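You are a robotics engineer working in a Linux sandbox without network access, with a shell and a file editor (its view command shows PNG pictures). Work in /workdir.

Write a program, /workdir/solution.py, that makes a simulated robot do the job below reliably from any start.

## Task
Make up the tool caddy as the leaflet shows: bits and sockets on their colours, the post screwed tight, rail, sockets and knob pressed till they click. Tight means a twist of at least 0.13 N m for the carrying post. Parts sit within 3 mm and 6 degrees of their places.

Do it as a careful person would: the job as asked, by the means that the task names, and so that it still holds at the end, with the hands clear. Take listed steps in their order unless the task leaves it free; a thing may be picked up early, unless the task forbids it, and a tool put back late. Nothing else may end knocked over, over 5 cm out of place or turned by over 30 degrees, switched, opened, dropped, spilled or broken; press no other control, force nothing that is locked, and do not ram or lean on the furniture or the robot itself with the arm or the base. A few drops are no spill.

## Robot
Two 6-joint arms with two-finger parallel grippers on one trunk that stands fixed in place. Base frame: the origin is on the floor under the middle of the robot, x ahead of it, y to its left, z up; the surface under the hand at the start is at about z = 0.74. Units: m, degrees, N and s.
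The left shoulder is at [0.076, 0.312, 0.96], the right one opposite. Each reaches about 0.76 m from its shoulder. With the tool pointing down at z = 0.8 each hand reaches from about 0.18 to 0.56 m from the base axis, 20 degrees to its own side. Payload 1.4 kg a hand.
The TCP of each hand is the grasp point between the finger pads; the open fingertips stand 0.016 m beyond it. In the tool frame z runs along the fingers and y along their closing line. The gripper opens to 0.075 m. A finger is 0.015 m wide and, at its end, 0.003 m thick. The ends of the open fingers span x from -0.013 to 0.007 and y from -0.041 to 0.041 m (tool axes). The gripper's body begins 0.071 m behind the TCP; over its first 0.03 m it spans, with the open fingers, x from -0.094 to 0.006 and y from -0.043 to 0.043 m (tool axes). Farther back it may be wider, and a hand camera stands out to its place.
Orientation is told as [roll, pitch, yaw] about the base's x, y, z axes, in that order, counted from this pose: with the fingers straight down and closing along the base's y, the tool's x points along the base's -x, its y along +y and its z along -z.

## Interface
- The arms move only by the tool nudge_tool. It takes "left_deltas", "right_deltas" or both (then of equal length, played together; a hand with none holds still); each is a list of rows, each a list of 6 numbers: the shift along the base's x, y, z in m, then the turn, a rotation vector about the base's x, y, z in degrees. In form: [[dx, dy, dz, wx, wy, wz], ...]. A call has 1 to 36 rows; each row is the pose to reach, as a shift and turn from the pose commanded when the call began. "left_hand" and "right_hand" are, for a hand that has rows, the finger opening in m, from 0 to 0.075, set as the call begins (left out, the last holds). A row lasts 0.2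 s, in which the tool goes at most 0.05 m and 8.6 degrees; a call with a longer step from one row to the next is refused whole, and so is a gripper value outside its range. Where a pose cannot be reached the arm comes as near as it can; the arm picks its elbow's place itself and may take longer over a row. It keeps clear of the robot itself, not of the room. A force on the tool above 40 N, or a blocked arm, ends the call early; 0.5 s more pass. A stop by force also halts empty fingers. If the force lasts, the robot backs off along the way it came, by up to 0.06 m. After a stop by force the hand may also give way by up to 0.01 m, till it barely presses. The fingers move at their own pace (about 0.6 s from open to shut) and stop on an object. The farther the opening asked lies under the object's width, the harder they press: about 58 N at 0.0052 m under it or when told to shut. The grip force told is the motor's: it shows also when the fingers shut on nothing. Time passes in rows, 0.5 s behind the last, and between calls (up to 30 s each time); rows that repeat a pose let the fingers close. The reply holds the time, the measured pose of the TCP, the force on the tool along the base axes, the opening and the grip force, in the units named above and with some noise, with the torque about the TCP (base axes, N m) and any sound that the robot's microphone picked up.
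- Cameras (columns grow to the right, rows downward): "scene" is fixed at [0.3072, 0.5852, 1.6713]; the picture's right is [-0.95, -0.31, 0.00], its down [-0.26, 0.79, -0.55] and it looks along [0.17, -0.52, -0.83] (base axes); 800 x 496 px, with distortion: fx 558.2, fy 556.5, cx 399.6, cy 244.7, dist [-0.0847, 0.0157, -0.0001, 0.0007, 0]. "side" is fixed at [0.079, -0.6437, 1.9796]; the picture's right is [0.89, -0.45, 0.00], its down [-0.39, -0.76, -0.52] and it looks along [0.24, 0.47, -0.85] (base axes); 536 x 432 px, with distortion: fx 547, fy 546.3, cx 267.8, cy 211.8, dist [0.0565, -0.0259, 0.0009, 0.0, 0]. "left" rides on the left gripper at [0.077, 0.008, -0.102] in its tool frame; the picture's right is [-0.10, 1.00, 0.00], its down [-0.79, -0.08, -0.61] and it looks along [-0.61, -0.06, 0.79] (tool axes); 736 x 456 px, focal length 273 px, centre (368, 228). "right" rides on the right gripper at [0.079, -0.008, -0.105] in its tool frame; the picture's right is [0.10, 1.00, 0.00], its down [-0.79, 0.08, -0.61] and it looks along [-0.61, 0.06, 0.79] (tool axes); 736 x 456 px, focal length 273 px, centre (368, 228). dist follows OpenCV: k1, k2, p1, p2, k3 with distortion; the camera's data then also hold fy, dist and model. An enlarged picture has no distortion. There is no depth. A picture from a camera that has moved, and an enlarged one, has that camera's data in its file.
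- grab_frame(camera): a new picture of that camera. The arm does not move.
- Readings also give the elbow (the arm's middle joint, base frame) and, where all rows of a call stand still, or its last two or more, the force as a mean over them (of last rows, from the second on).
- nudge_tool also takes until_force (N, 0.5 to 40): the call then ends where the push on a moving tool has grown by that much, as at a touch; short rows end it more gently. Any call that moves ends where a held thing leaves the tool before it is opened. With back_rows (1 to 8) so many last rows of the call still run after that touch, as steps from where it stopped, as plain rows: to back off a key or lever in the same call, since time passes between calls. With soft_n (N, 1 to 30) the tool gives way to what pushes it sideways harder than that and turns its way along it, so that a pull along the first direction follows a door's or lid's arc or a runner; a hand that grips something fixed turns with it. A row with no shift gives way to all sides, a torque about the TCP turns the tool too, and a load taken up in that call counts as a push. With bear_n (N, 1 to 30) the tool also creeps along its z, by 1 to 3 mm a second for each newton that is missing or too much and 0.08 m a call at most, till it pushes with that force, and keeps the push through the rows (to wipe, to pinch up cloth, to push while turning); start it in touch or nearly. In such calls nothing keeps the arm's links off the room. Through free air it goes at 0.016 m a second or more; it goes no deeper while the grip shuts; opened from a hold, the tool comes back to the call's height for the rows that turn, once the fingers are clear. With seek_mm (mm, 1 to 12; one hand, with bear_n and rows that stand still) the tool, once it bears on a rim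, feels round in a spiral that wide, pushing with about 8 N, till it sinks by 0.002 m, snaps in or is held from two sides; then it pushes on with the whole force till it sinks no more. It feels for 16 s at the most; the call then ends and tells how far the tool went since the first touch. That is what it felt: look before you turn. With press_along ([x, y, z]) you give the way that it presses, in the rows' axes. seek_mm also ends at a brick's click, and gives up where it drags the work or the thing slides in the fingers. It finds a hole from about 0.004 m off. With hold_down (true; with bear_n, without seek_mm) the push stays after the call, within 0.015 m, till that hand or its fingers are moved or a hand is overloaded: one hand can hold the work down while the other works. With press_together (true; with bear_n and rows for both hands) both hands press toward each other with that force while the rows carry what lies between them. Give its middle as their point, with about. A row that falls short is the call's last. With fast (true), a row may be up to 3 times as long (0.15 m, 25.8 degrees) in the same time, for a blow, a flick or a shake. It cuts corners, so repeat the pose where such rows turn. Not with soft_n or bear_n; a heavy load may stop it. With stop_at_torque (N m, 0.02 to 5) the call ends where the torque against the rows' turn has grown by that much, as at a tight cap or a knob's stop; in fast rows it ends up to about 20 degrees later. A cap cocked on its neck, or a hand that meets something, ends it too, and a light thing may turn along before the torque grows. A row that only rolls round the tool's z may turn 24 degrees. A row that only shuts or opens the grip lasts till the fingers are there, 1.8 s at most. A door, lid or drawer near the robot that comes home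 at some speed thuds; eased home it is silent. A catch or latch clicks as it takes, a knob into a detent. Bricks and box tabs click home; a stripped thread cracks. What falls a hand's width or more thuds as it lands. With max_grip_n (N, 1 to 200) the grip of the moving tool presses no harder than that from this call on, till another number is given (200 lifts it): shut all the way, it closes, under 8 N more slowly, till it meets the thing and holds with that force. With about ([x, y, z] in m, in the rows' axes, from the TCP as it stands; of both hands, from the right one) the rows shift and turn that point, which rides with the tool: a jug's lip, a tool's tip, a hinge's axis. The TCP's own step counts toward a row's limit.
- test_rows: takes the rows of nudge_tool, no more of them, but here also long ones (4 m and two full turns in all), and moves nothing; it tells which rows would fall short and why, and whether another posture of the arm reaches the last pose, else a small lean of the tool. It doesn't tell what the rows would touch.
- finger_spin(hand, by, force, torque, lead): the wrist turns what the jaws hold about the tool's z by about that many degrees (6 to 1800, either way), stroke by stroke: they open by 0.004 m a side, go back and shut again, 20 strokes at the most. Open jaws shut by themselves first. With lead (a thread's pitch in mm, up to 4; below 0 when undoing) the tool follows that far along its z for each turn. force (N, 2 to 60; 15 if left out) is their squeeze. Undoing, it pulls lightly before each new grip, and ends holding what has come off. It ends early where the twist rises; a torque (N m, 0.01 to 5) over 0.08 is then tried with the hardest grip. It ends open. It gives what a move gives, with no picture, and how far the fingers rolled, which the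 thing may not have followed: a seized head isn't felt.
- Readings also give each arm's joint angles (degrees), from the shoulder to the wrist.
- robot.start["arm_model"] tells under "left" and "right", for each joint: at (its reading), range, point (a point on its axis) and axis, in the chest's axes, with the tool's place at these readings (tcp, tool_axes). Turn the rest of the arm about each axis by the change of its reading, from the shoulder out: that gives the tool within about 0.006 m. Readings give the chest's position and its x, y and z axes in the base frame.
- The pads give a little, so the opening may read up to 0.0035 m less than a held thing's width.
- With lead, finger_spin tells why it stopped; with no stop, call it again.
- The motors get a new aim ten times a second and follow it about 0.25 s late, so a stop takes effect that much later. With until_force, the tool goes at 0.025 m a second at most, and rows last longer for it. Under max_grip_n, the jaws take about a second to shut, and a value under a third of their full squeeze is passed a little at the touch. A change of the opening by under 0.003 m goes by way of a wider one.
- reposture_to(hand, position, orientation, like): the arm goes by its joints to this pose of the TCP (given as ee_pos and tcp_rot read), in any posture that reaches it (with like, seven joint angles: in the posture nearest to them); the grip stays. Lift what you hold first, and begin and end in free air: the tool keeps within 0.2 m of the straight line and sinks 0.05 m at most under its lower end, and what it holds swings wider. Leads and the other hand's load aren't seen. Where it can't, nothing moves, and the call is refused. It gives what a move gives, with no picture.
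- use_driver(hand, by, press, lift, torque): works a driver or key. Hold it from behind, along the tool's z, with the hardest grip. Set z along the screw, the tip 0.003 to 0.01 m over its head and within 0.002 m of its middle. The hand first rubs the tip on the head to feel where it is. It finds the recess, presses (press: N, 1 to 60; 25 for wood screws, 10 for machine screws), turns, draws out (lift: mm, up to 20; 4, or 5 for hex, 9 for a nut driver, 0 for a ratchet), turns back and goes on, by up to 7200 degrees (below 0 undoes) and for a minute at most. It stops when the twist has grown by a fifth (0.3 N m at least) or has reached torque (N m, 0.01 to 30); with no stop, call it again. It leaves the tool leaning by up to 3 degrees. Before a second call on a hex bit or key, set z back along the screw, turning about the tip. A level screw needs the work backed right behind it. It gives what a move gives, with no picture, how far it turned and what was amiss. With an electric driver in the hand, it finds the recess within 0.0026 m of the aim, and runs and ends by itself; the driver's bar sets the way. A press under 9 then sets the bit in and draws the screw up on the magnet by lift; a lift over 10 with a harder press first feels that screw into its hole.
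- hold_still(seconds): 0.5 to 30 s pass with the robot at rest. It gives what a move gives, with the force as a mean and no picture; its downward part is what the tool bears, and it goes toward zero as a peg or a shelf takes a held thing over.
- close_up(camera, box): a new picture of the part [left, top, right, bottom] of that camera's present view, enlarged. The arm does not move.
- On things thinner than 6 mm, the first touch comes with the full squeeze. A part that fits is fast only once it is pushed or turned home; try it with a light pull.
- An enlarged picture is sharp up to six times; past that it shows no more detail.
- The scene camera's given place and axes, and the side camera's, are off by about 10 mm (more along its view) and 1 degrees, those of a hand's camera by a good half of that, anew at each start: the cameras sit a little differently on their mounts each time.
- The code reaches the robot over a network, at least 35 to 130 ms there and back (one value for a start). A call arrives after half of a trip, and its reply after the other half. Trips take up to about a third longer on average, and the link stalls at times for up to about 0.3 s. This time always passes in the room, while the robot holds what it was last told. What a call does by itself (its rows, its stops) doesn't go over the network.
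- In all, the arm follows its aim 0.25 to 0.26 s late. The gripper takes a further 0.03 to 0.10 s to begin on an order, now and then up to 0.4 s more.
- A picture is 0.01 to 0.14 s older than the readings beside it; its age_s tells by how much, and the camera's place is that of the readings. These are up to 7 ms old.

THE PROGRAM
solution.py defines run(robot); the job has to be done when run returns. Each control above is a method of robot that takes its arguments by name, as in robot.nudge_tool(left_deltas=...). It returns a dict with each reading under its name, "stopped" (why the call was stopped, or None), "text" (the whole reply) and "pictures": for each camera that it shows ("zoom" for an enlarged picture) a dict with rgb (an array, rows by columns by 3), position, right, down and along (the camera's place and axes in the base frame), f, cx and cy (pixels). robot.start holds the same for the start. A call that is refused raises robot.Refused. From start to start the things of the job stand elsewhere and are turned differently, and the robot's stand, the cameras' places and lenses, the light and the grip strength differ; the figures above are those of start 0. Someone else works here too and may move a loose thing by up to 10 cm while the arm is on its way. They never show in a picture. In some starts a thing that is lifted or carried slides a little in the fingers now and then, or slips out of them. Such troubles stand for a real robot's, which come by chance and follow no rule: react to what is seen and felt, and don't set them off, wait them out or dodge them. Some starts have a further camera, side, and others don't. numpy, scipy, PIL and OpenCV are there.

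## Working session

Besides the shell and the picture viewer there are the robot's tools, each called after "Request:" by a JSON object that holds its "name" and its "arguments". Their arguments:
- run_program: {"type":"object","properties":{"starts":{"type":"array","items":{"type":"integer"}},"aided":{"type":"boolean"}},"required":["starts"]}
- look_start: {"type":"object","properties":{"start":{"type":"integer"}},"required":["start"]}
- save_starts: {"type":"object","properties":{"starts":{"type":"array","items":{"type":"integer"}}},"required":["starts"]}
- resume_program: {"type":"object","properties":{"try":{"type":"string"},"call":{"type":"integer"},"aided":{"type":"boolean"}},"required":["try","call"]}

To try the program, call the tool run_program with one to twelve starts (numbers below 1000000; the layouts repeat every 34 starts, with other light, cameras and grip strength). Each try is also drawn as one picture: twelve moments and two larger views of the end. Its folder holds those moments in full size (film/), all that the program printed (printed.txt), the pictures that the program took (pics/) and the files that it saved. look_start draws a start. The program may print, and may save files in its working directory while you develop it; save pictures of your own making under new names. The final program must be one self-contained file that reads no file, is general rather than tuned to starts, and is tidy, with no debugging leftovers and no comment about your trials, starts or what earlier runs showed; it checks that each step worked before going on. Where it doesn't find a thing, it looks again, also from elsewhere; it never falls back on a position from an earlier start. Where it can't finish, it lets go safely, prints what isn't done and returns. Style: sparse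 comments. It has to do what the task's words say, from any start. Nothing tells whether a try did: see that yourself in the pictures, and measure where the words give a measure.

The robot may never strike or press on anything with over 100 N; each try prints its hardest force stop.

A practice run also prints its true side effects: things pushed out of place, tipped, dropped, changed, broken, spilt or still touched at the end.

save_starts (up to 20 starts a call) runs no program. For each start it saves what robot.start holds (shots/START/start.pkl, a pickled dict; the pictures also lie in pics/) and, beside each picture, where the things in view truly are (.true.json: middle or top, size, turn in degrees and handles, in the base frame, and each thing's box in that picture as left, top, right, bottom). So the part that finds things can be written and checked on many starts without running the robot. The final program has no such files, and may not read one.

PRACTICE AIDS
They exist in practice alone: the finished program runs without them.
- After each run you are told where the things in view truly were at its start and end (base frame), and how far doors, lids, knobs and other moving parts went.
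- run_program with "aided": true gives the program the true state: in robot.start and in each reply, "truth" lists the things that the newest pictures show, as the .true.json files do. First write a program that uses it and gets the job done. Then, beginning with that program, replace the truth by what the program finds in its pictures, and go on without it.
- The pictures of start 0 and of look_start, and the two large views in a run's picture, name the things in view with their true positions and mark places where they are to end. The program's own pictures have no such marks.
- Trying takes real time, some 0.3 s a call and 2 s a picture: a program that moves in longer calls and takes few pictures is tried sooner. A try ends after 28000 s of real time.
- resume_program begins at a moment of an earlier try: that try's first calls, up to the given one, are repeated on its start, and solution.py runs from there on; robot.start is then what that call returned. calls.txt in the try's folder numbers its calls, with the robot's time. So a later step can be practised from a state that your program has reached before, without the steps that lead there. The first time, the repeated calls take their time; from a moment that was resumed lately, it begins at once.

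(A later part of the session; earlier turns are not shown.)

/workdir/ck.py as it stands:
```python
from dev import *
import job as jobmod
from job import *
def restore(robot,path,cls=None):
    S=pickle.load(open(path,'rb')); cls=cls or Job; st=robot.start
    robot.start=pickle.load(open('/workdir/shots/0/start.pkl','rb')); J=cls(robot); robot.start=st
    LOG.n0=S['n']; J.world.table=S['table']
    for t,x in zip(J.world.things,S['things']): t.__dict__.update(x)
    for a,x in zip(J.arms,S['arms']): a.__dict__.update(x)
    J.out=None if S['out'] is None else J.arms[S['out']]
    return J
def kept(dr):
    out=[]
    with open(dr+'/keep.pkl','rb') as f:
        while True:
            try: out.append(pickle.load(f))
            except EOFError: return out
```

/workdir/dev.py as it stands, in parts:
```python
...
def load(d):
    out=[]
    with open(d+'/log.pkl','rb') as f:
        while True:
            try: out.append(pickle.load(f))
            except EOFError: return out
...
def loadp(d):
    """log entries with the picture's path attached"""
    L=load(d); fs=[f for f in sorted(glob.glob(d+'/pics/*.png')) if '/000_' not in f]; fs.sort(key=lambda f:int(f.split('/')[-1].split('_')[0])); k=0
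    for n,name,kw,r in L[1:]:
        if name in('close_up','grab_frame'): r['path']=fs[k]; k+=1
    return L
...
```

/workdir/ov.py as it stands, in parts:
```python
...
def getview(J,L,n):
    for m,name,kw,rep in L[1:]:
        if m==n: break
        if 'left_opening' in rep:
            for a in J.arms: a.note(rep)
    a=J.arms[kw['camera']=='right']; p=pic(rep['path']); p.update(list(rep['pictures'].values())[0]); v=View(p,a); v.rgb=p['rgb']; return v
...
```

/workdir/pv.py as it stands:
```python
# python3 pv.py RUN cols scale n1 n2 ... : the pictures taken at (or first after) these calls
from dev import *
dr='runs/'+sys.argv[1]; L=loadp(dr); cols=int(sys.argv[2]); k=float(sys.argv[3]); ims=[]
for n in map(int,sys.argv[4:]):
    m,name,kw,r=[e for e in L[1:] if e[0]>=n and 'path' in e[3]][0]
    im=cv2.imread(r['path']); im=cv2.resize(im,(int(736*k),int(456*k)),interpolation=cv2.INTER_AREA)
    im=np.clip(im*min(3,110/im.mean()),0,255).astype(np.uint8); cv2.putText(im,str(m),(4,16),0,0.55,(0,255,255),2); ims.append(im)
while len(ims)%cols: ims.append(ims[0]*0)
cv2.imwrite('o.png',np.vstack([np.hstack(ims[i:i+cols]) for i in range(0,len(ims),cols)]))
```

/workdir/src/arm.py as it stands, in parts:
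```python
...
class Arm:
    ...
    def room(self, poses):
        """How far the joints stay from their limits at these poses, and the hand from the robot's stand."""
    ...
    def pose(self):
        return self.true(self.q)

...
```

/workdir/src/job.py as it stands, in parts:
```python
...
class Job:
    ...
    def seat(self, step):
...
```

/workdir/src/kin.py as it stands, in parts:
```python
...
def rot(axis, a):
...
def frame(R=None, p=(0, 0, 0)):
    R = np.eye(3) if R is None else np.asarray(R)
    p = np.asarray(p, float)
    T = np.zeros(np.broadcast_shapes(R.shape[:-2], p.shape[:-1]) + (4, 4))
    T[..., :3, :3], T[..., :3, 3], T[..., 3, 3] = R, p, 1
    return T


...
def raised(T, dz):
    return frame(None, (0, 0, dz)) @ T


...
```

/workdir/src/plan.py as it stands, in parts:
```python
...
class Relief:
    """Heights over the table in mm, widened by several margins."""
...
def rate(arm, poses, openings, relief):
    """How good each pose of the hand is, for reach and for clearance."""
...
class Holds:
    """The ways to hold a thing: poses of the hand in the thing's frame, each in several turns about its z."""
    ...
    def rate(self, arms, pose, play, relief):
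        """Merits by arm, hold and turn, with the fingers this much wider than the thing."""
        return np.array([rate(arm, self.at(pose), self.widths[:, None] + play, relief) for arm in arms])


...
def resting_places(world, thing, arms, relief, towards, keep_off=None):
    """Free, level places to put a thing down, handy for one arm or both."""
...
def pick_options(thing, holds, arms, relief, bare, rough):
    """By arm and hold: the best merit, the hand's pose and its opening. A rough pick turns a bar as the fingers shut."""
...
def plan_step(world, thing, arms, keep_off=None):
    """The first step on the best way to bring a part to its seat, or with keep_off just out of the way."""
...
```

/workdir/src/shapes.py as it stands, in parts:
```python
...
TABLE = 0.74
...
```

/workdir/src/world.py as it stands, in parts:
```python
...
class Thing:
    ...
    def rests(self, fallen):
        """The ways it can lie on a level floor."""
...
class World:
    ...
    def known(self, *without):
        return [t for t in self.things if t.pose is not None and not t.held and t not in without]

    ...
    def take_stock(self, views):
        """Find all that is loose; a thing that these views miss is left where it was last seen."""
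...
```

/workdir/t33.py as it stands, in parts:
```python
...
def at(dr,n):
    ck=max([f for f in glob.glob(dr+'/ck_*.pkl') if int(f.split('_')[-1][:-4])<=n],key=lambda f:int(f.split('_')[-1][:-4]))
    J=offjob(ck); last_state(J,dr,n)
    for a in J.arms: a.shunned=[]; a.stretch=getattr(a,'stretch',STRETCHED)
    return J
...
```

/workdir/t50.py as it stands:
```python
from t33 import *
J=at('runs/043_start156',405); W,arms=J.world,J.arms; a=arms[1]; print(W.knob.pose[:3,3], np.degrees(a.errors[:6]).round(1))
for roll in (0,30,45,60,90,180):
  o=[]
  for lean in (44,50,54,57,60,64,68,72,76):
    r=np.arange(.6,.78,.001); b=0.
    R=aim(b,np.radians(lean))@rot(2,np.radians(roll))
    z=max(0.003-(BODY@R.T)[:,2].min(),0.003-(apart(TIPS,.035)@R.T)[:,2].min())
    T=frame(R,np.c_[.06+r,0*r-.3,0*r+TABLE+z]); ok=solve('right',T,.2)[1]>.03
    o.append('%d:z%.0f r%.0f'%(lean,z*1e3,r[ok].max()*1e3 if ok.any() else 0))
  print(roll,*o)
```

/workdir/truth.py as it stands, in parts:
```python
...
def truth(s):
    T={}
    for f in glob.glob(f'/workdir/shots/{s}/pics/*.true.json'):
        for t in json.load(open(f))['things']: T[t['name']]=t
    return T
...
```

```bash
cd /workdir; cat > t49.py <<'E'
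from t33 import *
J=at('runs/043_start151',515); W,arms=J.world,J.arms; p=W.sockets[2]; p.handled=True
p.pose=frame(rot(2,np.arctan2(-.988,-.156))@rot(1,np.pi/2),(.542,-.441,.7535)); print(p.pose.round(3),[a.stretch for a in arms])
for st in (.2,.45):
  arms[1].stretch=st
  s=plan_step(W,p,arms); print(s and (s.merit,s.arm.hand,s.final,s.grasp[:3,2:].T.round(3),s.opening))
print([(t.name,t.pose[:2,3].round(3)) for t in W.known() if np.linalg.norm(t.pose[:2,3]-p.pose[:2,3])<.2])
E
python3 t49.py; sed -i 's/print(W.knob.pose\[:3,3\], /print(/' t50.py; python3 t50.py;  python3 pv.py 043_start151 3 0.55 $(grep close_up runs/043_start151/calls.txt | awk '$1>416&&$1<430{print $1}' | head -3)
```

```text
[[-0.     0.988 -0.156  0.542]
 [-0.    -0.156 -0.988 -0.441]
 [-1.     0.     0.     0.754]
 [ 0.     0.     0.     1.   ]] [0.2, 0.2]
(np.float64(-15.922885035587651), 'right', False, array([[ 0.172, -0.027, -0.985],
       [ 0.538, -0.457,  0.764]]), np.float64(0.035199999999999995))
(np.float64(-15.922885035587651), 'right', False, array([[ 0.172, -0.027, -0.985],
       [ 0.538, -0.457,  0.764]]), np.float64(0.035199999999999995))
[('tray', array([ 0.515, -0.393])), ('yellow socket', array([ 0.542, -0.441]))]
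[ 0.1 -0.2  0.2  0.   0.4  0.1]
0 44:z18 r668 50:z17 r688 54:z18 r700 57:z26 r709 60:z34 r718 64:z45 r728 68:z55 r738 72:z65 r746 76:z75 r753
30 44:z25 r671 50:z24 r691 54:z24 r703 57:z24 r712 60:z32 r720 64:z42 r730 68:z52 r739 72:z62 r746 76:z72 r753
45 44:z27 r676 50:z27 r695 54:z27 r707 57:z27 r715 60:z27 r722 64:z31 r731 68:z41 r739 72:z51 r746 76:z60 r752
60 44:z29 r682 50:z29 r701 54:z29 r712 57:z29 r719 60:z29 r726 64:z28 r733 68:z28 r739 72:z34 r745 76:z43 r750
90 44:z29 r697 50:z29 r713 54:z29 r723 57:z29 r729 60:z29 r734 64:z28 r739 68:z28 r743 72:z27 r745 76:z29 r746
180 44:z19 r0 50:z31 r0 54:z39 r0 57:z45 r0 60:z50 r0 64:z58 r0 68:z65 r0 72:z71 r0 76:z78 r0
```

View /workdir/o.png

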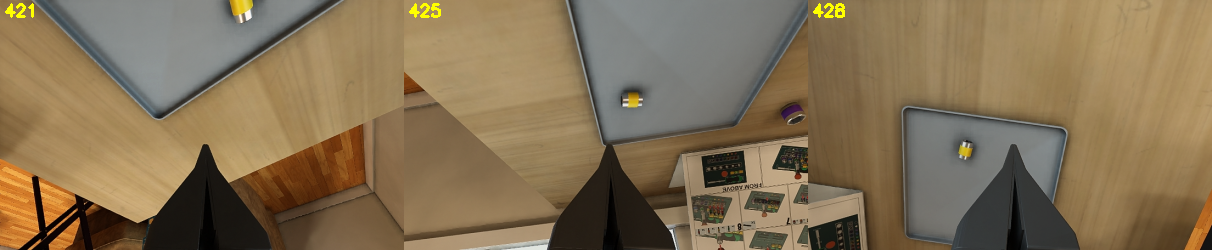

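```bash
cd /workdir; cat >> t33.py <<'E'
E
cat > t51.py <<'E'
from t33 import *
def restock(dr,a,b,name):
    J=at(dr,a); W=J.world; L=loadp(dr)
    V=[getview(J,L,e[0]) for e in L[1:] if a<e[0]<=b and 'path' in e[3]]
    p=[p for p in W.parts if p.name==name][0]; p.handled=True; p.origin=p.pose if p.pose is not None else W.base.pose; p.last=p.origin; p.pose=None
    W.take_stock(V); return J,p
if __name__=='__main__':
    J,p=restock('runs/043_start151',410,453,'yellow socket'); W,arms=J.world,J.arms; print(p.pose.round(3))
    pickle.dump([t.pose for t in W.things],open('p151.pkl','wb'))
    for st in (.2,.4527):
        arms[1].stretch=st
        s=plan_step(W,p,arms); print(s and (s.merit,s.arm.hand,s.final,s.grasp[:3,2:].T.round(3),s.opening))
        holds=Holds(p); relief,bare=Relief(W.known()),Relief(W.known(p))
        m=pick_options(p,holds,arms,relief,bare,False)[0]; print([(i,round(m[1,i],1)) for i in np.flatnonzero(m[1]>-500)])
E
python3 t51.py
```

```text
[[ 0.987 -0.002 -0.159  0.541]
 [-0.159  0.001 -0.987 -0.441]
 [ 0.003  1.     0.001  0.755]
 [ 0.     0.     0.     1.   ]]
None
[(np.int64(50), np.float64(-1.6)), (np.int64(51), np.float64(-1.6)), (np.int64(52), np.float64(-0.8)), (np.int64(54), np.float64(-1.9)), (np.int64(55), np.float64(-1.2)), (np.int64(56), np.float64(-0.5)), (np.int64(57), np.float64(-0.5)), (np.int64(59), np.float64(-1.6)), (np.int64(60), np.float64(-1.6)), (np.int64(61), np.float64(-0.9)), (np.int64(62), np.float64(-0.8)), (np.int64(64), np.float64(-2.3)), (np.int64(65), np.float64(-2.3)), (np.int64(66), np.float64(-2.3)), (np.int64(67), np.float64(-2.3)), (np.int64(69), np.float64(-2.7)), (np.int64(70), np.float64(-2.7)), (np.int64(71), np.float64(-2.6)), (np.int64(72), np.float64(-2.4)), (np.int64(74), np.float64(-3.2)), (np.int64(75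), np.float64(-3.3)), (np.int64(76), np.float64(-3.0)), (np.int64(77), np.float64(-3.0)), (np.int64(84), np.float64(-2.5)), (np.int64(85), np.float64(-1.7)), (np.int64(86), np.float64(-1.7)), (np.int64(87), np.float64(-0.9)), (np.int64(89), np.float64(-1.5)), (np.int64(90), np.float64(-0.8)), (np.int64(91), np.float64(-0.4)), (np.int64(92), np.float64(-0.4)), (np.int64(94), np.float64(-1.5)), (np.int64(95), np.float64(-1.6)), (np.int64(96), np.float64(-1.6)), (np.int64(97), np.float64(-0.8))]
None
[(np.int64(50), np.float64(-2.2)), (np.int64(51), np.float64(-2.3)), (np.int64(52), np.float64(-1.5)), (np.int64(55), np.float64(-1.3)), (np.int64(56), np.float64(-0.5)), (np.int64(57), np.float64(-0.5)), (np.int64(59), np.float64(-2.3)), (np.int64(60), np.float64(-1.6)), (np.int64(61), np.float64(-1.6)), (np.int64(62), np.float64(-0.8)), (np.int64(64), np.float64(-2.8)), (np.int64(65), np.float64(-2.9)), (np.int64(66), np.float64(-2.3)), (np.int64(67), np.float64(-2.3)), (np.int64(69), np.float64(-3.2)), (np.int64(70), np.float64(-3.2)), (np.int64(71), np.float64(-2.6)), (np.int64(72), np.float64(-2.6)), (np.int64(74), np.float64(-3.7)), (np.int64(75), np.float64(-3.7)), (np.int64(76), np.float64(-3.0)), (np.int64(77), np.float64(-3.0)), (np.int64(85), np.float64(-1.7)), (np.int64(86), np.float64(-1.7)), (np.int64(87), np.float64(-0.9)), (np.int64(89), np.float64(-2.0)), (np.int64(90), np.float64(-1.3)), (np.int64(91), np.float64(-0.6)), (np.int64(92), np.float64(-0.6)), (np.int64(94), np.float64(-2.1)), (np.int64(95), np.float64(-1.6)), (np.int64(96), np.float64(-1.6)), (np.int64(97), np.float64(-1.0))]
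```

```bash
cd /workdir; cat > t52.py <<'E'
from t33 import *
J=at('runs/043_start151',410); W,arms=J.world,J.arms; p=W.sockets[2]; p.handled=True
for t,P in zip(W.things,pickle.load(open('p151.pkl','rb'))): t.pose=P
relief,bare=Relief(W.known()),Relief(W.known(p)); holds=Holds(p); seat=W.base.pose@p.seat
places=resting_places(W,p,arms,bare,seat[:3,3])
ends=holds.rate(arms,seat,.005,bare); print('ends',ends.max((1,2)),[(q.name,q.fitted) for q in W.sockets])
for P in places:
    if P[2,2]>.9:
        m=holds.rate(arms,P,.016,bare).max(-1); print(P[:3,3].round(2),[[i for i in np.flatnonzero(m[a]>-500).tolist() if i>=33] for a in (0,1)])
print(len(places)); print([(t.name,t.pose[:3,3].round(3).tolist()) for t in W.known() if t not in W.bits])
E
python3 t52.py
```

```text
ends [-0.9785 -0.4735] [('red socket', True), ('orange socket', True), ('yellow socket', False), ('green socket', False), ('blue socket', False), ('purple socket', False)]
[ 0.24 -0.08  0.74] [[33, 34, 35, 36, 37, 38, 39, 40, 41, 42, 43, 44, 45, 46, 47], [33, 34, 35, 36, 37, 38, 39, 40, 41, 42, 43, 44, 45, 46, 47]]
[ 0.46 -0.32  0.74] [[], [33, 34, 35, 36, 37, 38, 39, 40, 41, 42, 43, 44, 45, 46, 47]]
[ 0.24 -0.02  0.74] [[33, 34, 35, 36, 37, 38, 39, 40, 41, 42, 43, 44, 45, 46, 47], [33, 34, 35, 36, 37, 38, 39, 40, 41, 42, 43, 44, 45, 46, 47]]
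48
[('base', [0.396, -0.104, 0.74]), ('block', [0.442, 0.172, 0.744]), ('leaflet', [0.718, -0.132, 0.74]), ('tray', [0.505, 0.162, 0.74]), ('tray', [0.514, -0.393, 0.74]), ('level', [0.334, -0.058, 0.756]), ('driver', [0.415, -0.037, 0.756]), ('post', [0.404, -0.077, 0.756]), ('knob', [0.404, -0.077, 0.846]), ('rail', [0.392, -0.118, 0.756]), ('red socket', [0.305, -0.093, 0.766]), ('orange socket', [0.34, -0.103, 0.766]), ('yellow socket', [0.541, -0.441, 0.755]), ('green socket', [0.624, -0.078, 0.739]), ('blue socket', [0.337, -0.284, 0.743]), ('purple socket', [0.625, -0.185, 0.739]), ('holder', [0.672, 0.084, 0.739])]
```

```bash
cd /workdir; cat >> t52.py <<'E'
for P in places:
    if P[2,2]<.9:
        m=holds.rate(arms,P,.016,bare).max(-1); k=[[i for i in np.flatnonzero(m[a]>-500).tolist() if 33<=i<48] for a in (0,1)]
        if k[0] or k[1]: print(P[:3,3].round(2),round(np.degrees(np.arctan2(P[1,2],P[0,2]))),k)
print({tuple(P[:2,3].round(1)) for P in places if P[2,2]<.9})
empty=Relief([])
R=list(p.rests(True))[1]
for r in (.3,.36,.42,.48,.54):
    o=[]
    for rest in R:
        P=frame(None,(.06+r,-.3,TABLE))@rest; m=holds.rate(arms[1:],P,.016,empty).max(-1)[0]
        if m[33:48].max()>-500: o.append('%d:%.0f'%(np.degrees(np.arctan2(P[1,2],P[0,2])),m[33:48].max()))
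    print(r,*o)
E
python3 t52.py | tail -n +7
```

```text
[ 0.46 -0.31  0.75] -90 [[], [45, 46, 47]]
{(np.float64(0.3), np.float64(-0.0)), (np.float64(0.2), np.float64(-0.1)), (np.float64(0.5), np.float64(-0.3)), (np.float64(0.2), np.float64(-0.0)), (np.float64(0.4), np.float64(-0.3)), (np.float64(0.3), np.float64(-0.1))}
0.3 -90:-2 -78:-2 -66:-2 -54:-3 53:-3 65:-2 78:-2 90:-2 102:-2 114:-2 126:-2 138:-3 -138:-3 -126:-2 -114:-2 -102:-2
0.36 -90:-2 -78:-2 -66:-3 65:-3 78:-2 90:-2 102:-2 114:-2 126:-2 -126:-2 -114:-2 -102:-2
0.42 -90:-2 90:-2 102:-2 114:-2 126:-2 -126:-2 -114:-2 -102:-2
0.48 102:-2 114:-2 126:-3 -126:-3 -114:-2 -102:-2
0.54 114:-2 126:-3 -126:-3 -114:-2
```

```bash
cd /workdir; cat > t53.py <<'E'
from t33 import *
J=at('runs/043_start156',305); W,arms=J.world,J.arms; p=W.knob; a=arms[1]; print(a.stretch,a.errors[18:],np.degrees(a.errors[12:18]))
for xy in ((.764,-.388),(.767,-.386),(.77,-.385),(.774,-.385),(.778,-.385)):
    p.pose=frame(None,(*xy,.74)); holds=Holds(p); relief,bare=Relief(W.known()),Relief(W.known(p))
    m=pick_options(p,holds,arms,relief,bare,False)[0]; print(xy,[(int(i),round(float(m[1,i]),1)) for i in np.flatnonzero(m[1]>-500)])
    P=holds.at(p.pose)[22:]; r=np.minimum(a.room(P.reshape(-1,4,4)),a.room(raised(P.reshape(-1,4,4),.06))).reshape(P.shape[:2]); print('   ',r.max(1).round(2))
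print([(t.name,t.pose[:2,3].round(3)) for t in W.known() if np.linalg.norm(t.pose[:2,3]-p.pose[:2,3])<.35])
E
python3 t53.py; sed -n '/^def solve/,/^def /p' src/kin.py
```

```text
0.2 [-0.0001 -0.0022 -0.      0.0003 -0.0078 -0.0004] [0.     0.0423 0.0126 0.5929 0.834  0.    ]
(0.764, -0.388) [(26, -5.8)]
    [-1.09 -0.62 -0.19 -0.13  0.13  0.3  -1.08 -0.61 -0.18 -0.13  0.13  0.3  -1.07 -0.6  -0.17 -0.12  0.14  0.29]
(0.767, -0.386) []
    [-1.16 -0.68 -0.25 -0.2   0.05  0.25 -1.15 -0.67 -0.24 -0.19  0.06  0.25 -1.14 -0.67 -0.24 -0.18  0.07  0.25]
(0.77, -0.385) []
    [-1.24 -0.75 -0.32 -0.27 -0.03  0.2  -1.22 -0.74 -0.31 -0.26 -0.02  0.2  -1.21 -0.74 -0.31 -0.25 -0.02  0.19]
(0.774, -0.385) []
    [-1.34 -0.85 -0.41 -0.36 -0.12  0.12 -1.33 -0.84 -0.41 -0.35 -0.11  0.11 -1.31 -0.83 -0.4  -0.35 -0.11  0.1 ]
(0.778, -0.385) []
    [-1.44 -0.95 -0.51 -0.45 -0.21 -0.   -1.43 -0.94 -0.5  -0.45 -0.21 -0.   -1.42 -0.93 -0.5  -0.44 -0.2  -0.01]
[('leaflet', array([ 0.802, -0.132])), ('tray', array([ 0.511, -0.352])), ('knob', array([ 0.778, -0.385])), ('rail', array([ 0.508, -0.269])), ('yellow socket', array([ 0.534, -0.432])), ('green socket', array([ 0.567, -0.507])), ('purple socket', array([ 0.452, -0.372]))]
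def solve(hand, T, stretch):
    """Joint angles for tool poses, the elbow bent by stretch at least, and how far (rad) they stay from the limits."""
    R = T[..., :3, :3]
    w = T[..., :3, 3] - R @ TOOL - np.array([0.06, ARM_Y[hand], 0.96])
    a1 = np.arctan2(w[..., 1], w[..., 0])
    M = rot(2, -a1) @ R @ DOWN
    pitch = np.arctan2(M[..., 0, 2], M[..., 2, 2])
    a5 = -np.arcsin(np.clip(M[..., 1, 2], -1, 1))
    a6 = np.arctan2(M[..., 1, 0], M[..., 1, 1])
    r = np.hypot(w[..., 0], w[..., 1]) - 0.02 + WRIST * np.sin(pitch)
    z = w[..., 2] + WRIST * np.cos(pitch)
    c = (r * r + z * z - UPPER ** 2 - FORE ** 2) / (2 * UPPER * FORE)
    e = np.arccos(np.clip(c, -1, np.cos(stretch)))
    a2 = np.arctan2(r, z) - np.arctan2(FORE * np.sin(e), UPPER + FORE * np.cos(e))
    a3 = e + BEND
    q = np.stack([a1, a2, a3, pitch + np.pi - a2 - a3, a5, a6], -1)
    room = np.minimum(q - Q_LO, Q_HI - q).min(-1)
    return np.clip(q, Q_LO, Q_HI), np.minimum(room, np.where(e > stretch + 1e-6, e - stretch, 3 * (np.cos(stretch) - c)))


def jacobian(hand, q):
```

```bash
cd /workdir; for d in runs/03[2367]* runs/043*; do [ -f $d/dbg.txt ] && awk -v d=${d#runs/} '/ take /{gsub(/[][]/,""); n=0; for(i=1;i<=NF;i++) if($i=="tilt"&&$(i+1)>=44){n=1;t=$(i+1); y=$(i+3)<0?-$(i+3):$(i+3); r=sqrt(($(i+2)-.06)^2+(y-.3)^2); s=$3}; next} n&&/grip/{printf "L%d %s t%d r%.0f %s/%s\n", substr(d,10)%34, s,t,r*1000,$3,$5; n=0}' $d/dbg.txt; done | sort -k4,4r | awk '{printf "%s; ",$0}'; echo; python3 - <<'E'
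from ov import *
o=[]
for s in range(34):
    T=truth(s); r=sorted(((np.hypot(t['centre'][0]-.06,abs(t['centre'][1])-.3),n) for n,t in T.items() if 'leaf' not in n),reverse=True)[0]
    if r[0]>.68: o.append((s,round(r[0],3),r[1]))
print(o)
E
```

```text
L11 level t54 r725 14.6/16.0; L18 level t54 r713 15.0/16.0; L20 knob t57 r711 35.1/38.0; L20 knob t57 r709 33.2/38.0; L20 knob t57 r709 35.9/38.0; L27 blue t54 r706 22.3/24.0; L30 yellow t54 r694 17.6/19.2; L26 green t54 r693 20.6/21.8; L9 knob t54 r692 36.0/38.0; L26 green t54 r690 20.4/21.8; L9 knob t54 r690 35.8/38.0; L5 orange t54 r689 16.5/18.0; L18 green t54 r688 20.3/21.8; L21 knob t54 r688 35.6/38.0; L11 yellow t54 r685 17.7/19.2; L21 knob t54 r684 35.4/38.0; L7 level t50 r683 14.8/16.0; L11 yellow t54 r682 17.9/19.2; L7 level t55 r682 14.7/16.0; L2 yellow t49 r676 17.9/19.2; L5 blue t49 r672 22.8/24.0; L5 purple t49 r672 24.8/26.0; L15 knob t49 r671 35.7/38.0; L15 knob t49 r669 36.2/38.0; L1 level t46 r665 14.7/16.0; L2 level t49 r665 15.0/16.0; L26 orange t47 r665 16.4/18.0; L26 orange t47 r665 16.6/18.0; L4 yellow t47 r664 18.0/19.2; L32 red t47 r663 15.7/17.0; L26 blue t47 r662 22.6/24.0; L7 knob t47 r661 36.1/38.0; L7 knob t47 r661 36.3/38.0; L2 red t47 r660 15.5/17.0; L17 red t47 r659 15.7/17.0; L29 purple t47 r659 24.7/26.0; L12 yellow t47 r658 18.3/19.2; L26 blue t47 r658 22.4/24.0; L3 rail t47 r658 7.2/8.8; L0 knob t47 r657 35.9/38.0; L17 red t47 r657 15.5/17.0; L12 yellow t47 r656 17.9/19.2; L1 knob t47 r655 36.1/38.0; L8 purple t47 r655 25.1/26.0; L24 holder t50 r654 23.1/24.0; L16 level t47 r653 15.2/16.0; L27 level t46 r653 15.0/16.0; L16 level t51 r652 15.1/16.0; L24 green t47 r652 20.4/21.8; L8 purple t47 r652 25.1/26.0; L27 level t45 r651 15.0/16.0; L0 orange t47 r649 16.6/18.0; L21 green t47 r649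 20.6/21.8; L6 green t44 r649 20.6/21.8; L21 green t47 r646 20.6/21.8; L2 blue t47 r645 22.5/24.0; L23 red t47 r641 15.4/17.0; L1 holder t48 r640 23.5/24.0; L11 green t47 r640 20.5/21.8; L11 green t47 r639 20.9/21.8; L1 blue t47 r638 22.8/24.0; L23 red t47 r638 15.5/17.0; L30 green t47 r637 20.5/21.8; L17 yellow t47 r634 17.6/19.2; L31 holder t48 r633 0.0/24.0; L31 holder t48 r633 23.7/24.0; L28 level t46 r629 14.8/16.0; L25 green t47 r626 20.8/21.8; L28 level t47 r625 14.5/16.0; L28 level t47 r624 14.7/16.0; L32 green t47 r624 20.7/21.8; L8 green t47 r613 20.7/21.8; L19 green t47 r612 20.8/21.8; L8 green t47 r612 20.8/21.8; L19 green t47 r608 20.7/21.8; L15 green t47 r606 20.7/21.8; L24 yellow t47 r601 17.7/19.2; L25 yellow t47 r596 17.9/19.2; L23 yellow t47 r591 17.5/19.2; L23 yellow t47 r589 17.9/19.2; L15 blue t44 r433 7.6/9.3; L24 white t47 r424 8.2/9.3; L15 orange t44 r421 8.1/9.3; L15 green t44 r408 7.8/9.3; L15 red t44 r395 8.1/9.3; L15 white t44 r394 7.8/9.3; L15 black t44 r378 7.9/9.3; L4 black t47 r378 8.4/9.3; L15 purple t44 r365 8.0/9.3; L15 yellow t44 r358 2.5/9.3; L15 yellow t44 r356 8.1/9.3; 
[(5, np.float64(0.707), 'orange ringed socket'), (7, np.float64(0.686), 'pocket level'), (11, np.float64(0.685), 'yellow ringed socket'), (14, np.float64(0.737), 'orange ringed socket'), (18, np.float64(0.731), 'pocket level'), (26, np.float64(0.684), 'orange ringed socket'), (30, np.float64(0.694), 'yellow ringed socket')]
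```

```bash
cd /workdir && ls src && wc -l src/*.py && cat src/arm.py
```

```text
__pycache__
arm.py
calib.py
debug.py
job.py
kin.py
parts.py
plan.py
shapes.py
vision.py
world.py
   182 src/arm.py
   101 src/calib.py
    30 src/debug.py
   723 src/job.py
   136 src/kin.py
   136 src/parts.py
   310 src/plan.py
   131 src/shapes.py
   283 src/vision.py
   357 src/world.py
  2389 total
import numpy as np
from kin import *
from debug import *

STIFFNESS = np.array([75, 75, 75, 13, 13, 13])
# The corners of the hand's camera and body that come nearest to the robot's stand.
BULK = np.array([(x, side * y, z) for x, y, z in ((102, 24, -95), (102, 24, -128), (6, 44, -68), (-94, 44, -68), (0, 44, -250), (-85, 44, -250))
                 for side in (-1, 1)]) / 1000
# An arm's errors: joint offsets, twist of the camera's mount, joint sag under load, twist of the trunk.
SAG = np.r_[np.zeros(12), np.radians([0, 0.04, 0.01, 0.5, 1.2, 0]), np.zeros(6)]


def load_torques(hand, q):
    """Roughly what gravity asks of each joint."""
    (shoulder, elbow, knuckle, wrist), axes, tool = links(hand, q)
    masses = [(1.4, (shoulder + elbow) / 2), (1.0, (elbow + knuckle) / 2), (0.45, knuckle), (0.4, wrist),
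              (0.7, wrist + 0.06 * tool[..., :3, 2])]
    torques = np.zeros(np.shape(q))
    for joint, at, axis, first in ((1, shoulder, axes[0][..., 1], 0), (2, elbow, axes[0][..., 1], 1),
                                   (3, knuckle, axes[0][..., 1], 2), (4, wrist, axes[3][..., 0], 4)):
        lever = sum(m * (place - at) for m, place in masses[first:])
        torques[..., joint] = 9.81 * (lever[..., 0] * axis[..., 1] - lever[..., 1] * axis[..., 0])
    return torques


def camera_pose(picture):
    axes = np.array([picture['right'], picture['down'], picture['along']]).T
    return frame(Rot.from_matrix(axes).as_matrix(), picture['position'])


class Trouble(Exception):
    """A step did not go as planned."""


class Arm:
    """One arm, moved in true coordinates through a model of its errors."""

    def __init__(self, robot, hand):
        self.robot, self.hand = robot, hand
        self.errors, self.clicks, self.grasp = SAG.copy(), 0, None
        self.bound_for, self.shunned, self.stretch = None, [], STRETCHED
        # Where the fingers are seen to meet, along their closing line.
        self.tip, self.tips_seen = np.eye(4), [0.0]
        self.note(robot.start)
        self.order = self.q
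        picture = robot.start['pictures'][hand]
        self.mount = inv(forward(hand, self.q)) @ camera_pose(picture)
        self.lens, self.gains = (picture['f'], np.array([picture['cx'], picture['cy']])), np.ones(3)

    def true(self, q, errors=None):
        e = self.errors if errors is None else errors
        return twist(e[18:]) @ forward(self.hand, q + e[:6] + e[12:18] * load_torques(self.hand, q)) @ self.tip

    def camera(self, q, errors=None):
        e = self.errors if errors is None else errors
        return self.true(q, e) @ inv(self.tip) @ self.mount @ twist(e[6:12])

    def joints(self, pose, stretch=0):
        e = self.errors
        bent = solve(self.hand, inv(twist(e[18:])) @ pose @ inv(self.tip), np.maximum(stretch, self.stretch))[0] - e[:6]
        q = bent - e[12:18] * load_torques(self.hand, bent)
        return bent - e[12:18] * load_torques(self.hand, q)

    def room(self, poses):
        """How far the joints stay from their limits at these poses, and the hand from the robot's stand."""
        poses = inv(twist(self.errors[18:])) @ poses
        q, room = solve(self.hand, poses, self.stretch)
        q = q - self.errors[:6]
        x, y, z = np.moveaxis(put(poses, BULK), -1, 0)
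        gap = np.minimum(np.hypot(np.maximum(x - 0.16, 0), np.maximum(z - 0.85, 0)),
                         np.hypot(np.hypot(x - 0.06, y - ARM_Y[self.hand]), np.maximum(z - 1, 0)) - 0.07)
        return np.min([room, q[..., 2] - BEND - self.stretch, np.minimum(q - Q_LO, Q_HI - q).min(-1), 10 * (gap.min(-1) - 0.018)], 0)

    def column(self, pose, z):
        """Joint angles from a pose up to a height, with the elbow eased on the way."""
        rises = np.linspace(0, max(z - pose[2, 3], 0), 7)
        return self.joints(frame(None, rises[:, None] * (0, 0, 1)) @ pose, np.interp(rises, (0, 0.04), (0, EASY)))

    def motor(self, poses):
        """The frames of the wrist's motor, which does not roll with the hand."""
        return poses @ frame(DOWN @ rot(2, -self.joints(poses)[..., 5]), -TOOL)

    @property
    def pose(self):
        return self.true(self.q)

    def note(self, reply):
        self.q, self.reply = read_joints(reply, self.hand), reply
        self.opening, self.torque = reply[self.hand + '_opening'], reply[self.hand + '_wrist_torque'][2]
        heard = ' '.join(line for line in reply['text'].split('\n') if line.startswith('heard'))
        self.clicks += heard.count('snap') + heard.count('click') - heard.count('pop')

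    def play(self, path, opening=None, may_stop=False, **options):
        """Send rows that take the command through these joint angles; tells why they stopped, if they did."""
        start, poses = forward(self.hand, self.order), forward(self.hand, path)
        rows = np.c_[poses[:, :3, 3] - start[:3, 3], np.degrees(turn_of(poses[:, :3, :3] @ start[:3, :3].T))]
        if opening is not None:
            options[self.hand + '_hand'] = float(np.clip(opening, 0, 0.075))
        try:
            self.note(self.robot.nudge_tool(**{self.hand + '_deltas': rows.round(7).tolist()}, **options))
        except self.robot.Refused as refusal:
            raise Trouble(str(refusal))
        self.order, stopped = path[-1], self.reply['stopped']
        if stopped or 'out of reach' in self.reply['text']:
            log('stop', (stopped or 'out of reach')[:90])  #dbg
            if stopped and not may_stop and path[:, 2].min() + 0.05 < self.q[2] < BEND + EASY:
                self.stretch = max(self.stretch, self.q[2] - BEND + 0.03)
                log('stretch', self.stretch)  #dbg
            self.relax()
        if self.grasp and (self.opening < self.grasp.opening - 0.005 or 'left the tool' in (stopped or '')):
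            self.grasp.lost(self.pose)
            self.grasp = None
            raise Trouble('it slipped out of the fingers')
        if stopped and not may_stop:
            raise Trouble(stopped)
        return stopped

    def relax(self):
        """Set the command to where the arm is; after a stop it is otherwise unknown."""
        self.order, reply = self.q, self.reply
        try:
            self.note(self.robot.reposture_to(hand=self.hand, position=list(reply[self.hand + '_ee_pos']),
                                              orientation=list(reply[self.hand + '_tcp_rot']), like=list(reply[self.hand + '_joint angles'])))
        except self.robot.Refused as refusal:
            print(refusal)
        log('relax', sh(inv(self.true(self.order)) @ self.pose), self.reply['stopped'])  #dbg

    def follow(self, corners, speed=1.0, opening=None, rest=0, **options):
        """Take the command through these joint angles, easing in and out."""
        corners = np.vstack([self.order, corners])
        dense = np.concatenate([np.linspace(a, b, 12, endpoint=False) for a, b in zip(corners, corners[1:])] + [corners[-1:]])
        poses = forward(self.hand, dense)
        shift = np.linalg.norm(np.diff(poses[:, :3, 3], axis=0), axis=1)
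        swing = np.linalg.norm(turn_of(poses[1:, :3, :3] @ np.swapaxes(poses[:-1, :3, :3], 1, 2)), axis=1)
        cost = np.r_[0, np.cumsum(np.maximum(shift / 0.04, swing / np.radians(7)) / speed + 1e-9)]
        n = int(np.ceil(cost[-1] + 1)) if cost[-1] > 0.3 else 1
        steps = np.minimum(np.minimum(np.arange(n) + 0.6, np.arange(n)[::-1] + 0.4), 1)
        at = np.cumsum(steps) / steps.sum() * cost[-1]
        path = np.array([np.interp(at, cost, column) for column in dense.T]).T
        path = np.vstack([path] + [path[-1]] * max(rest, speed > 1))
        for part in np.array_split(path, int(max(np.ceil(len(path) / 36), np.ceil(swing.sum() / 2.7)))):
            stopped = self.play(part, opening, **options, **({'fast': True} if speed > 1 else {}))
            if stopped:
                return stopped

    def line(self, goal, speed=1.0, opening=None, **options):
        return self.follow(self.joints(between(self.true(self.order), goal, 6)), speed, opening, **options)

    def rise(self, height, speed=0.6):
        self.line(raised(self.true(self.order), height), speed)

    def grip(self, opening):
        self.play(self.order[None], opening, may_stop=True)

    def miss(self, goal):
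        return np.r_[goal[:3, 3] - self.pose[:3, 3], turn_of(goal[:3, :3] @ self.pose[:3, :3].T)]

    def expect(self, q):
        if np.linalg.norm(self.miss(self.true(q))[:3]) > 0.035:
            log('short', self.miss(self.true(q)))  #dbg
            self.relax()
            raise Trouble('the arm does not get there')

    def settle(self, goal, speed=0.3, near=0.0006, tries=7):
        """Move the command on till, in spite of friction, the readings agree with a pose; gives how far off it stays."""
        target = self.joints(goal)
        for k in range(tries):
            gain = 0.8 if k else 1
            order = self.order + gain * (target - self.q)
            if gain * np.linalg.norm(self.miss(goal) * (1, 1, 0.6, 0.04, 0.04, 0.06)) < near * (0.6 + k / 5):
                break
            if k and np.linalg.norm((self.true(order) - goal)[:3, 3]) > 0.017:
                break
            self.follow([order], speed)
            if 'leant' in self.reply['text']:
                raise Trouble('the arm touches something')
        log('   settle', k, (self.miss(goal)[:3] * 1e3).round(1), 'lead', ((self.true(self.order) - self.pose)[:3, 3] * 1e3).round(1))  #dbg
        return np.linalg.norm(self.miss(goal)[:3])

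    def push(self, poses, forces, lead, speed=0.15, **options):
        """Go through poses with the command ahead by lead, and wind up the soft joints to push with each force."""
        return self.follow(self.joints(poses) + lead + forces @ jacobian(self.hand, self.q)[:3] / STIFFNESS, speed, **options)
```

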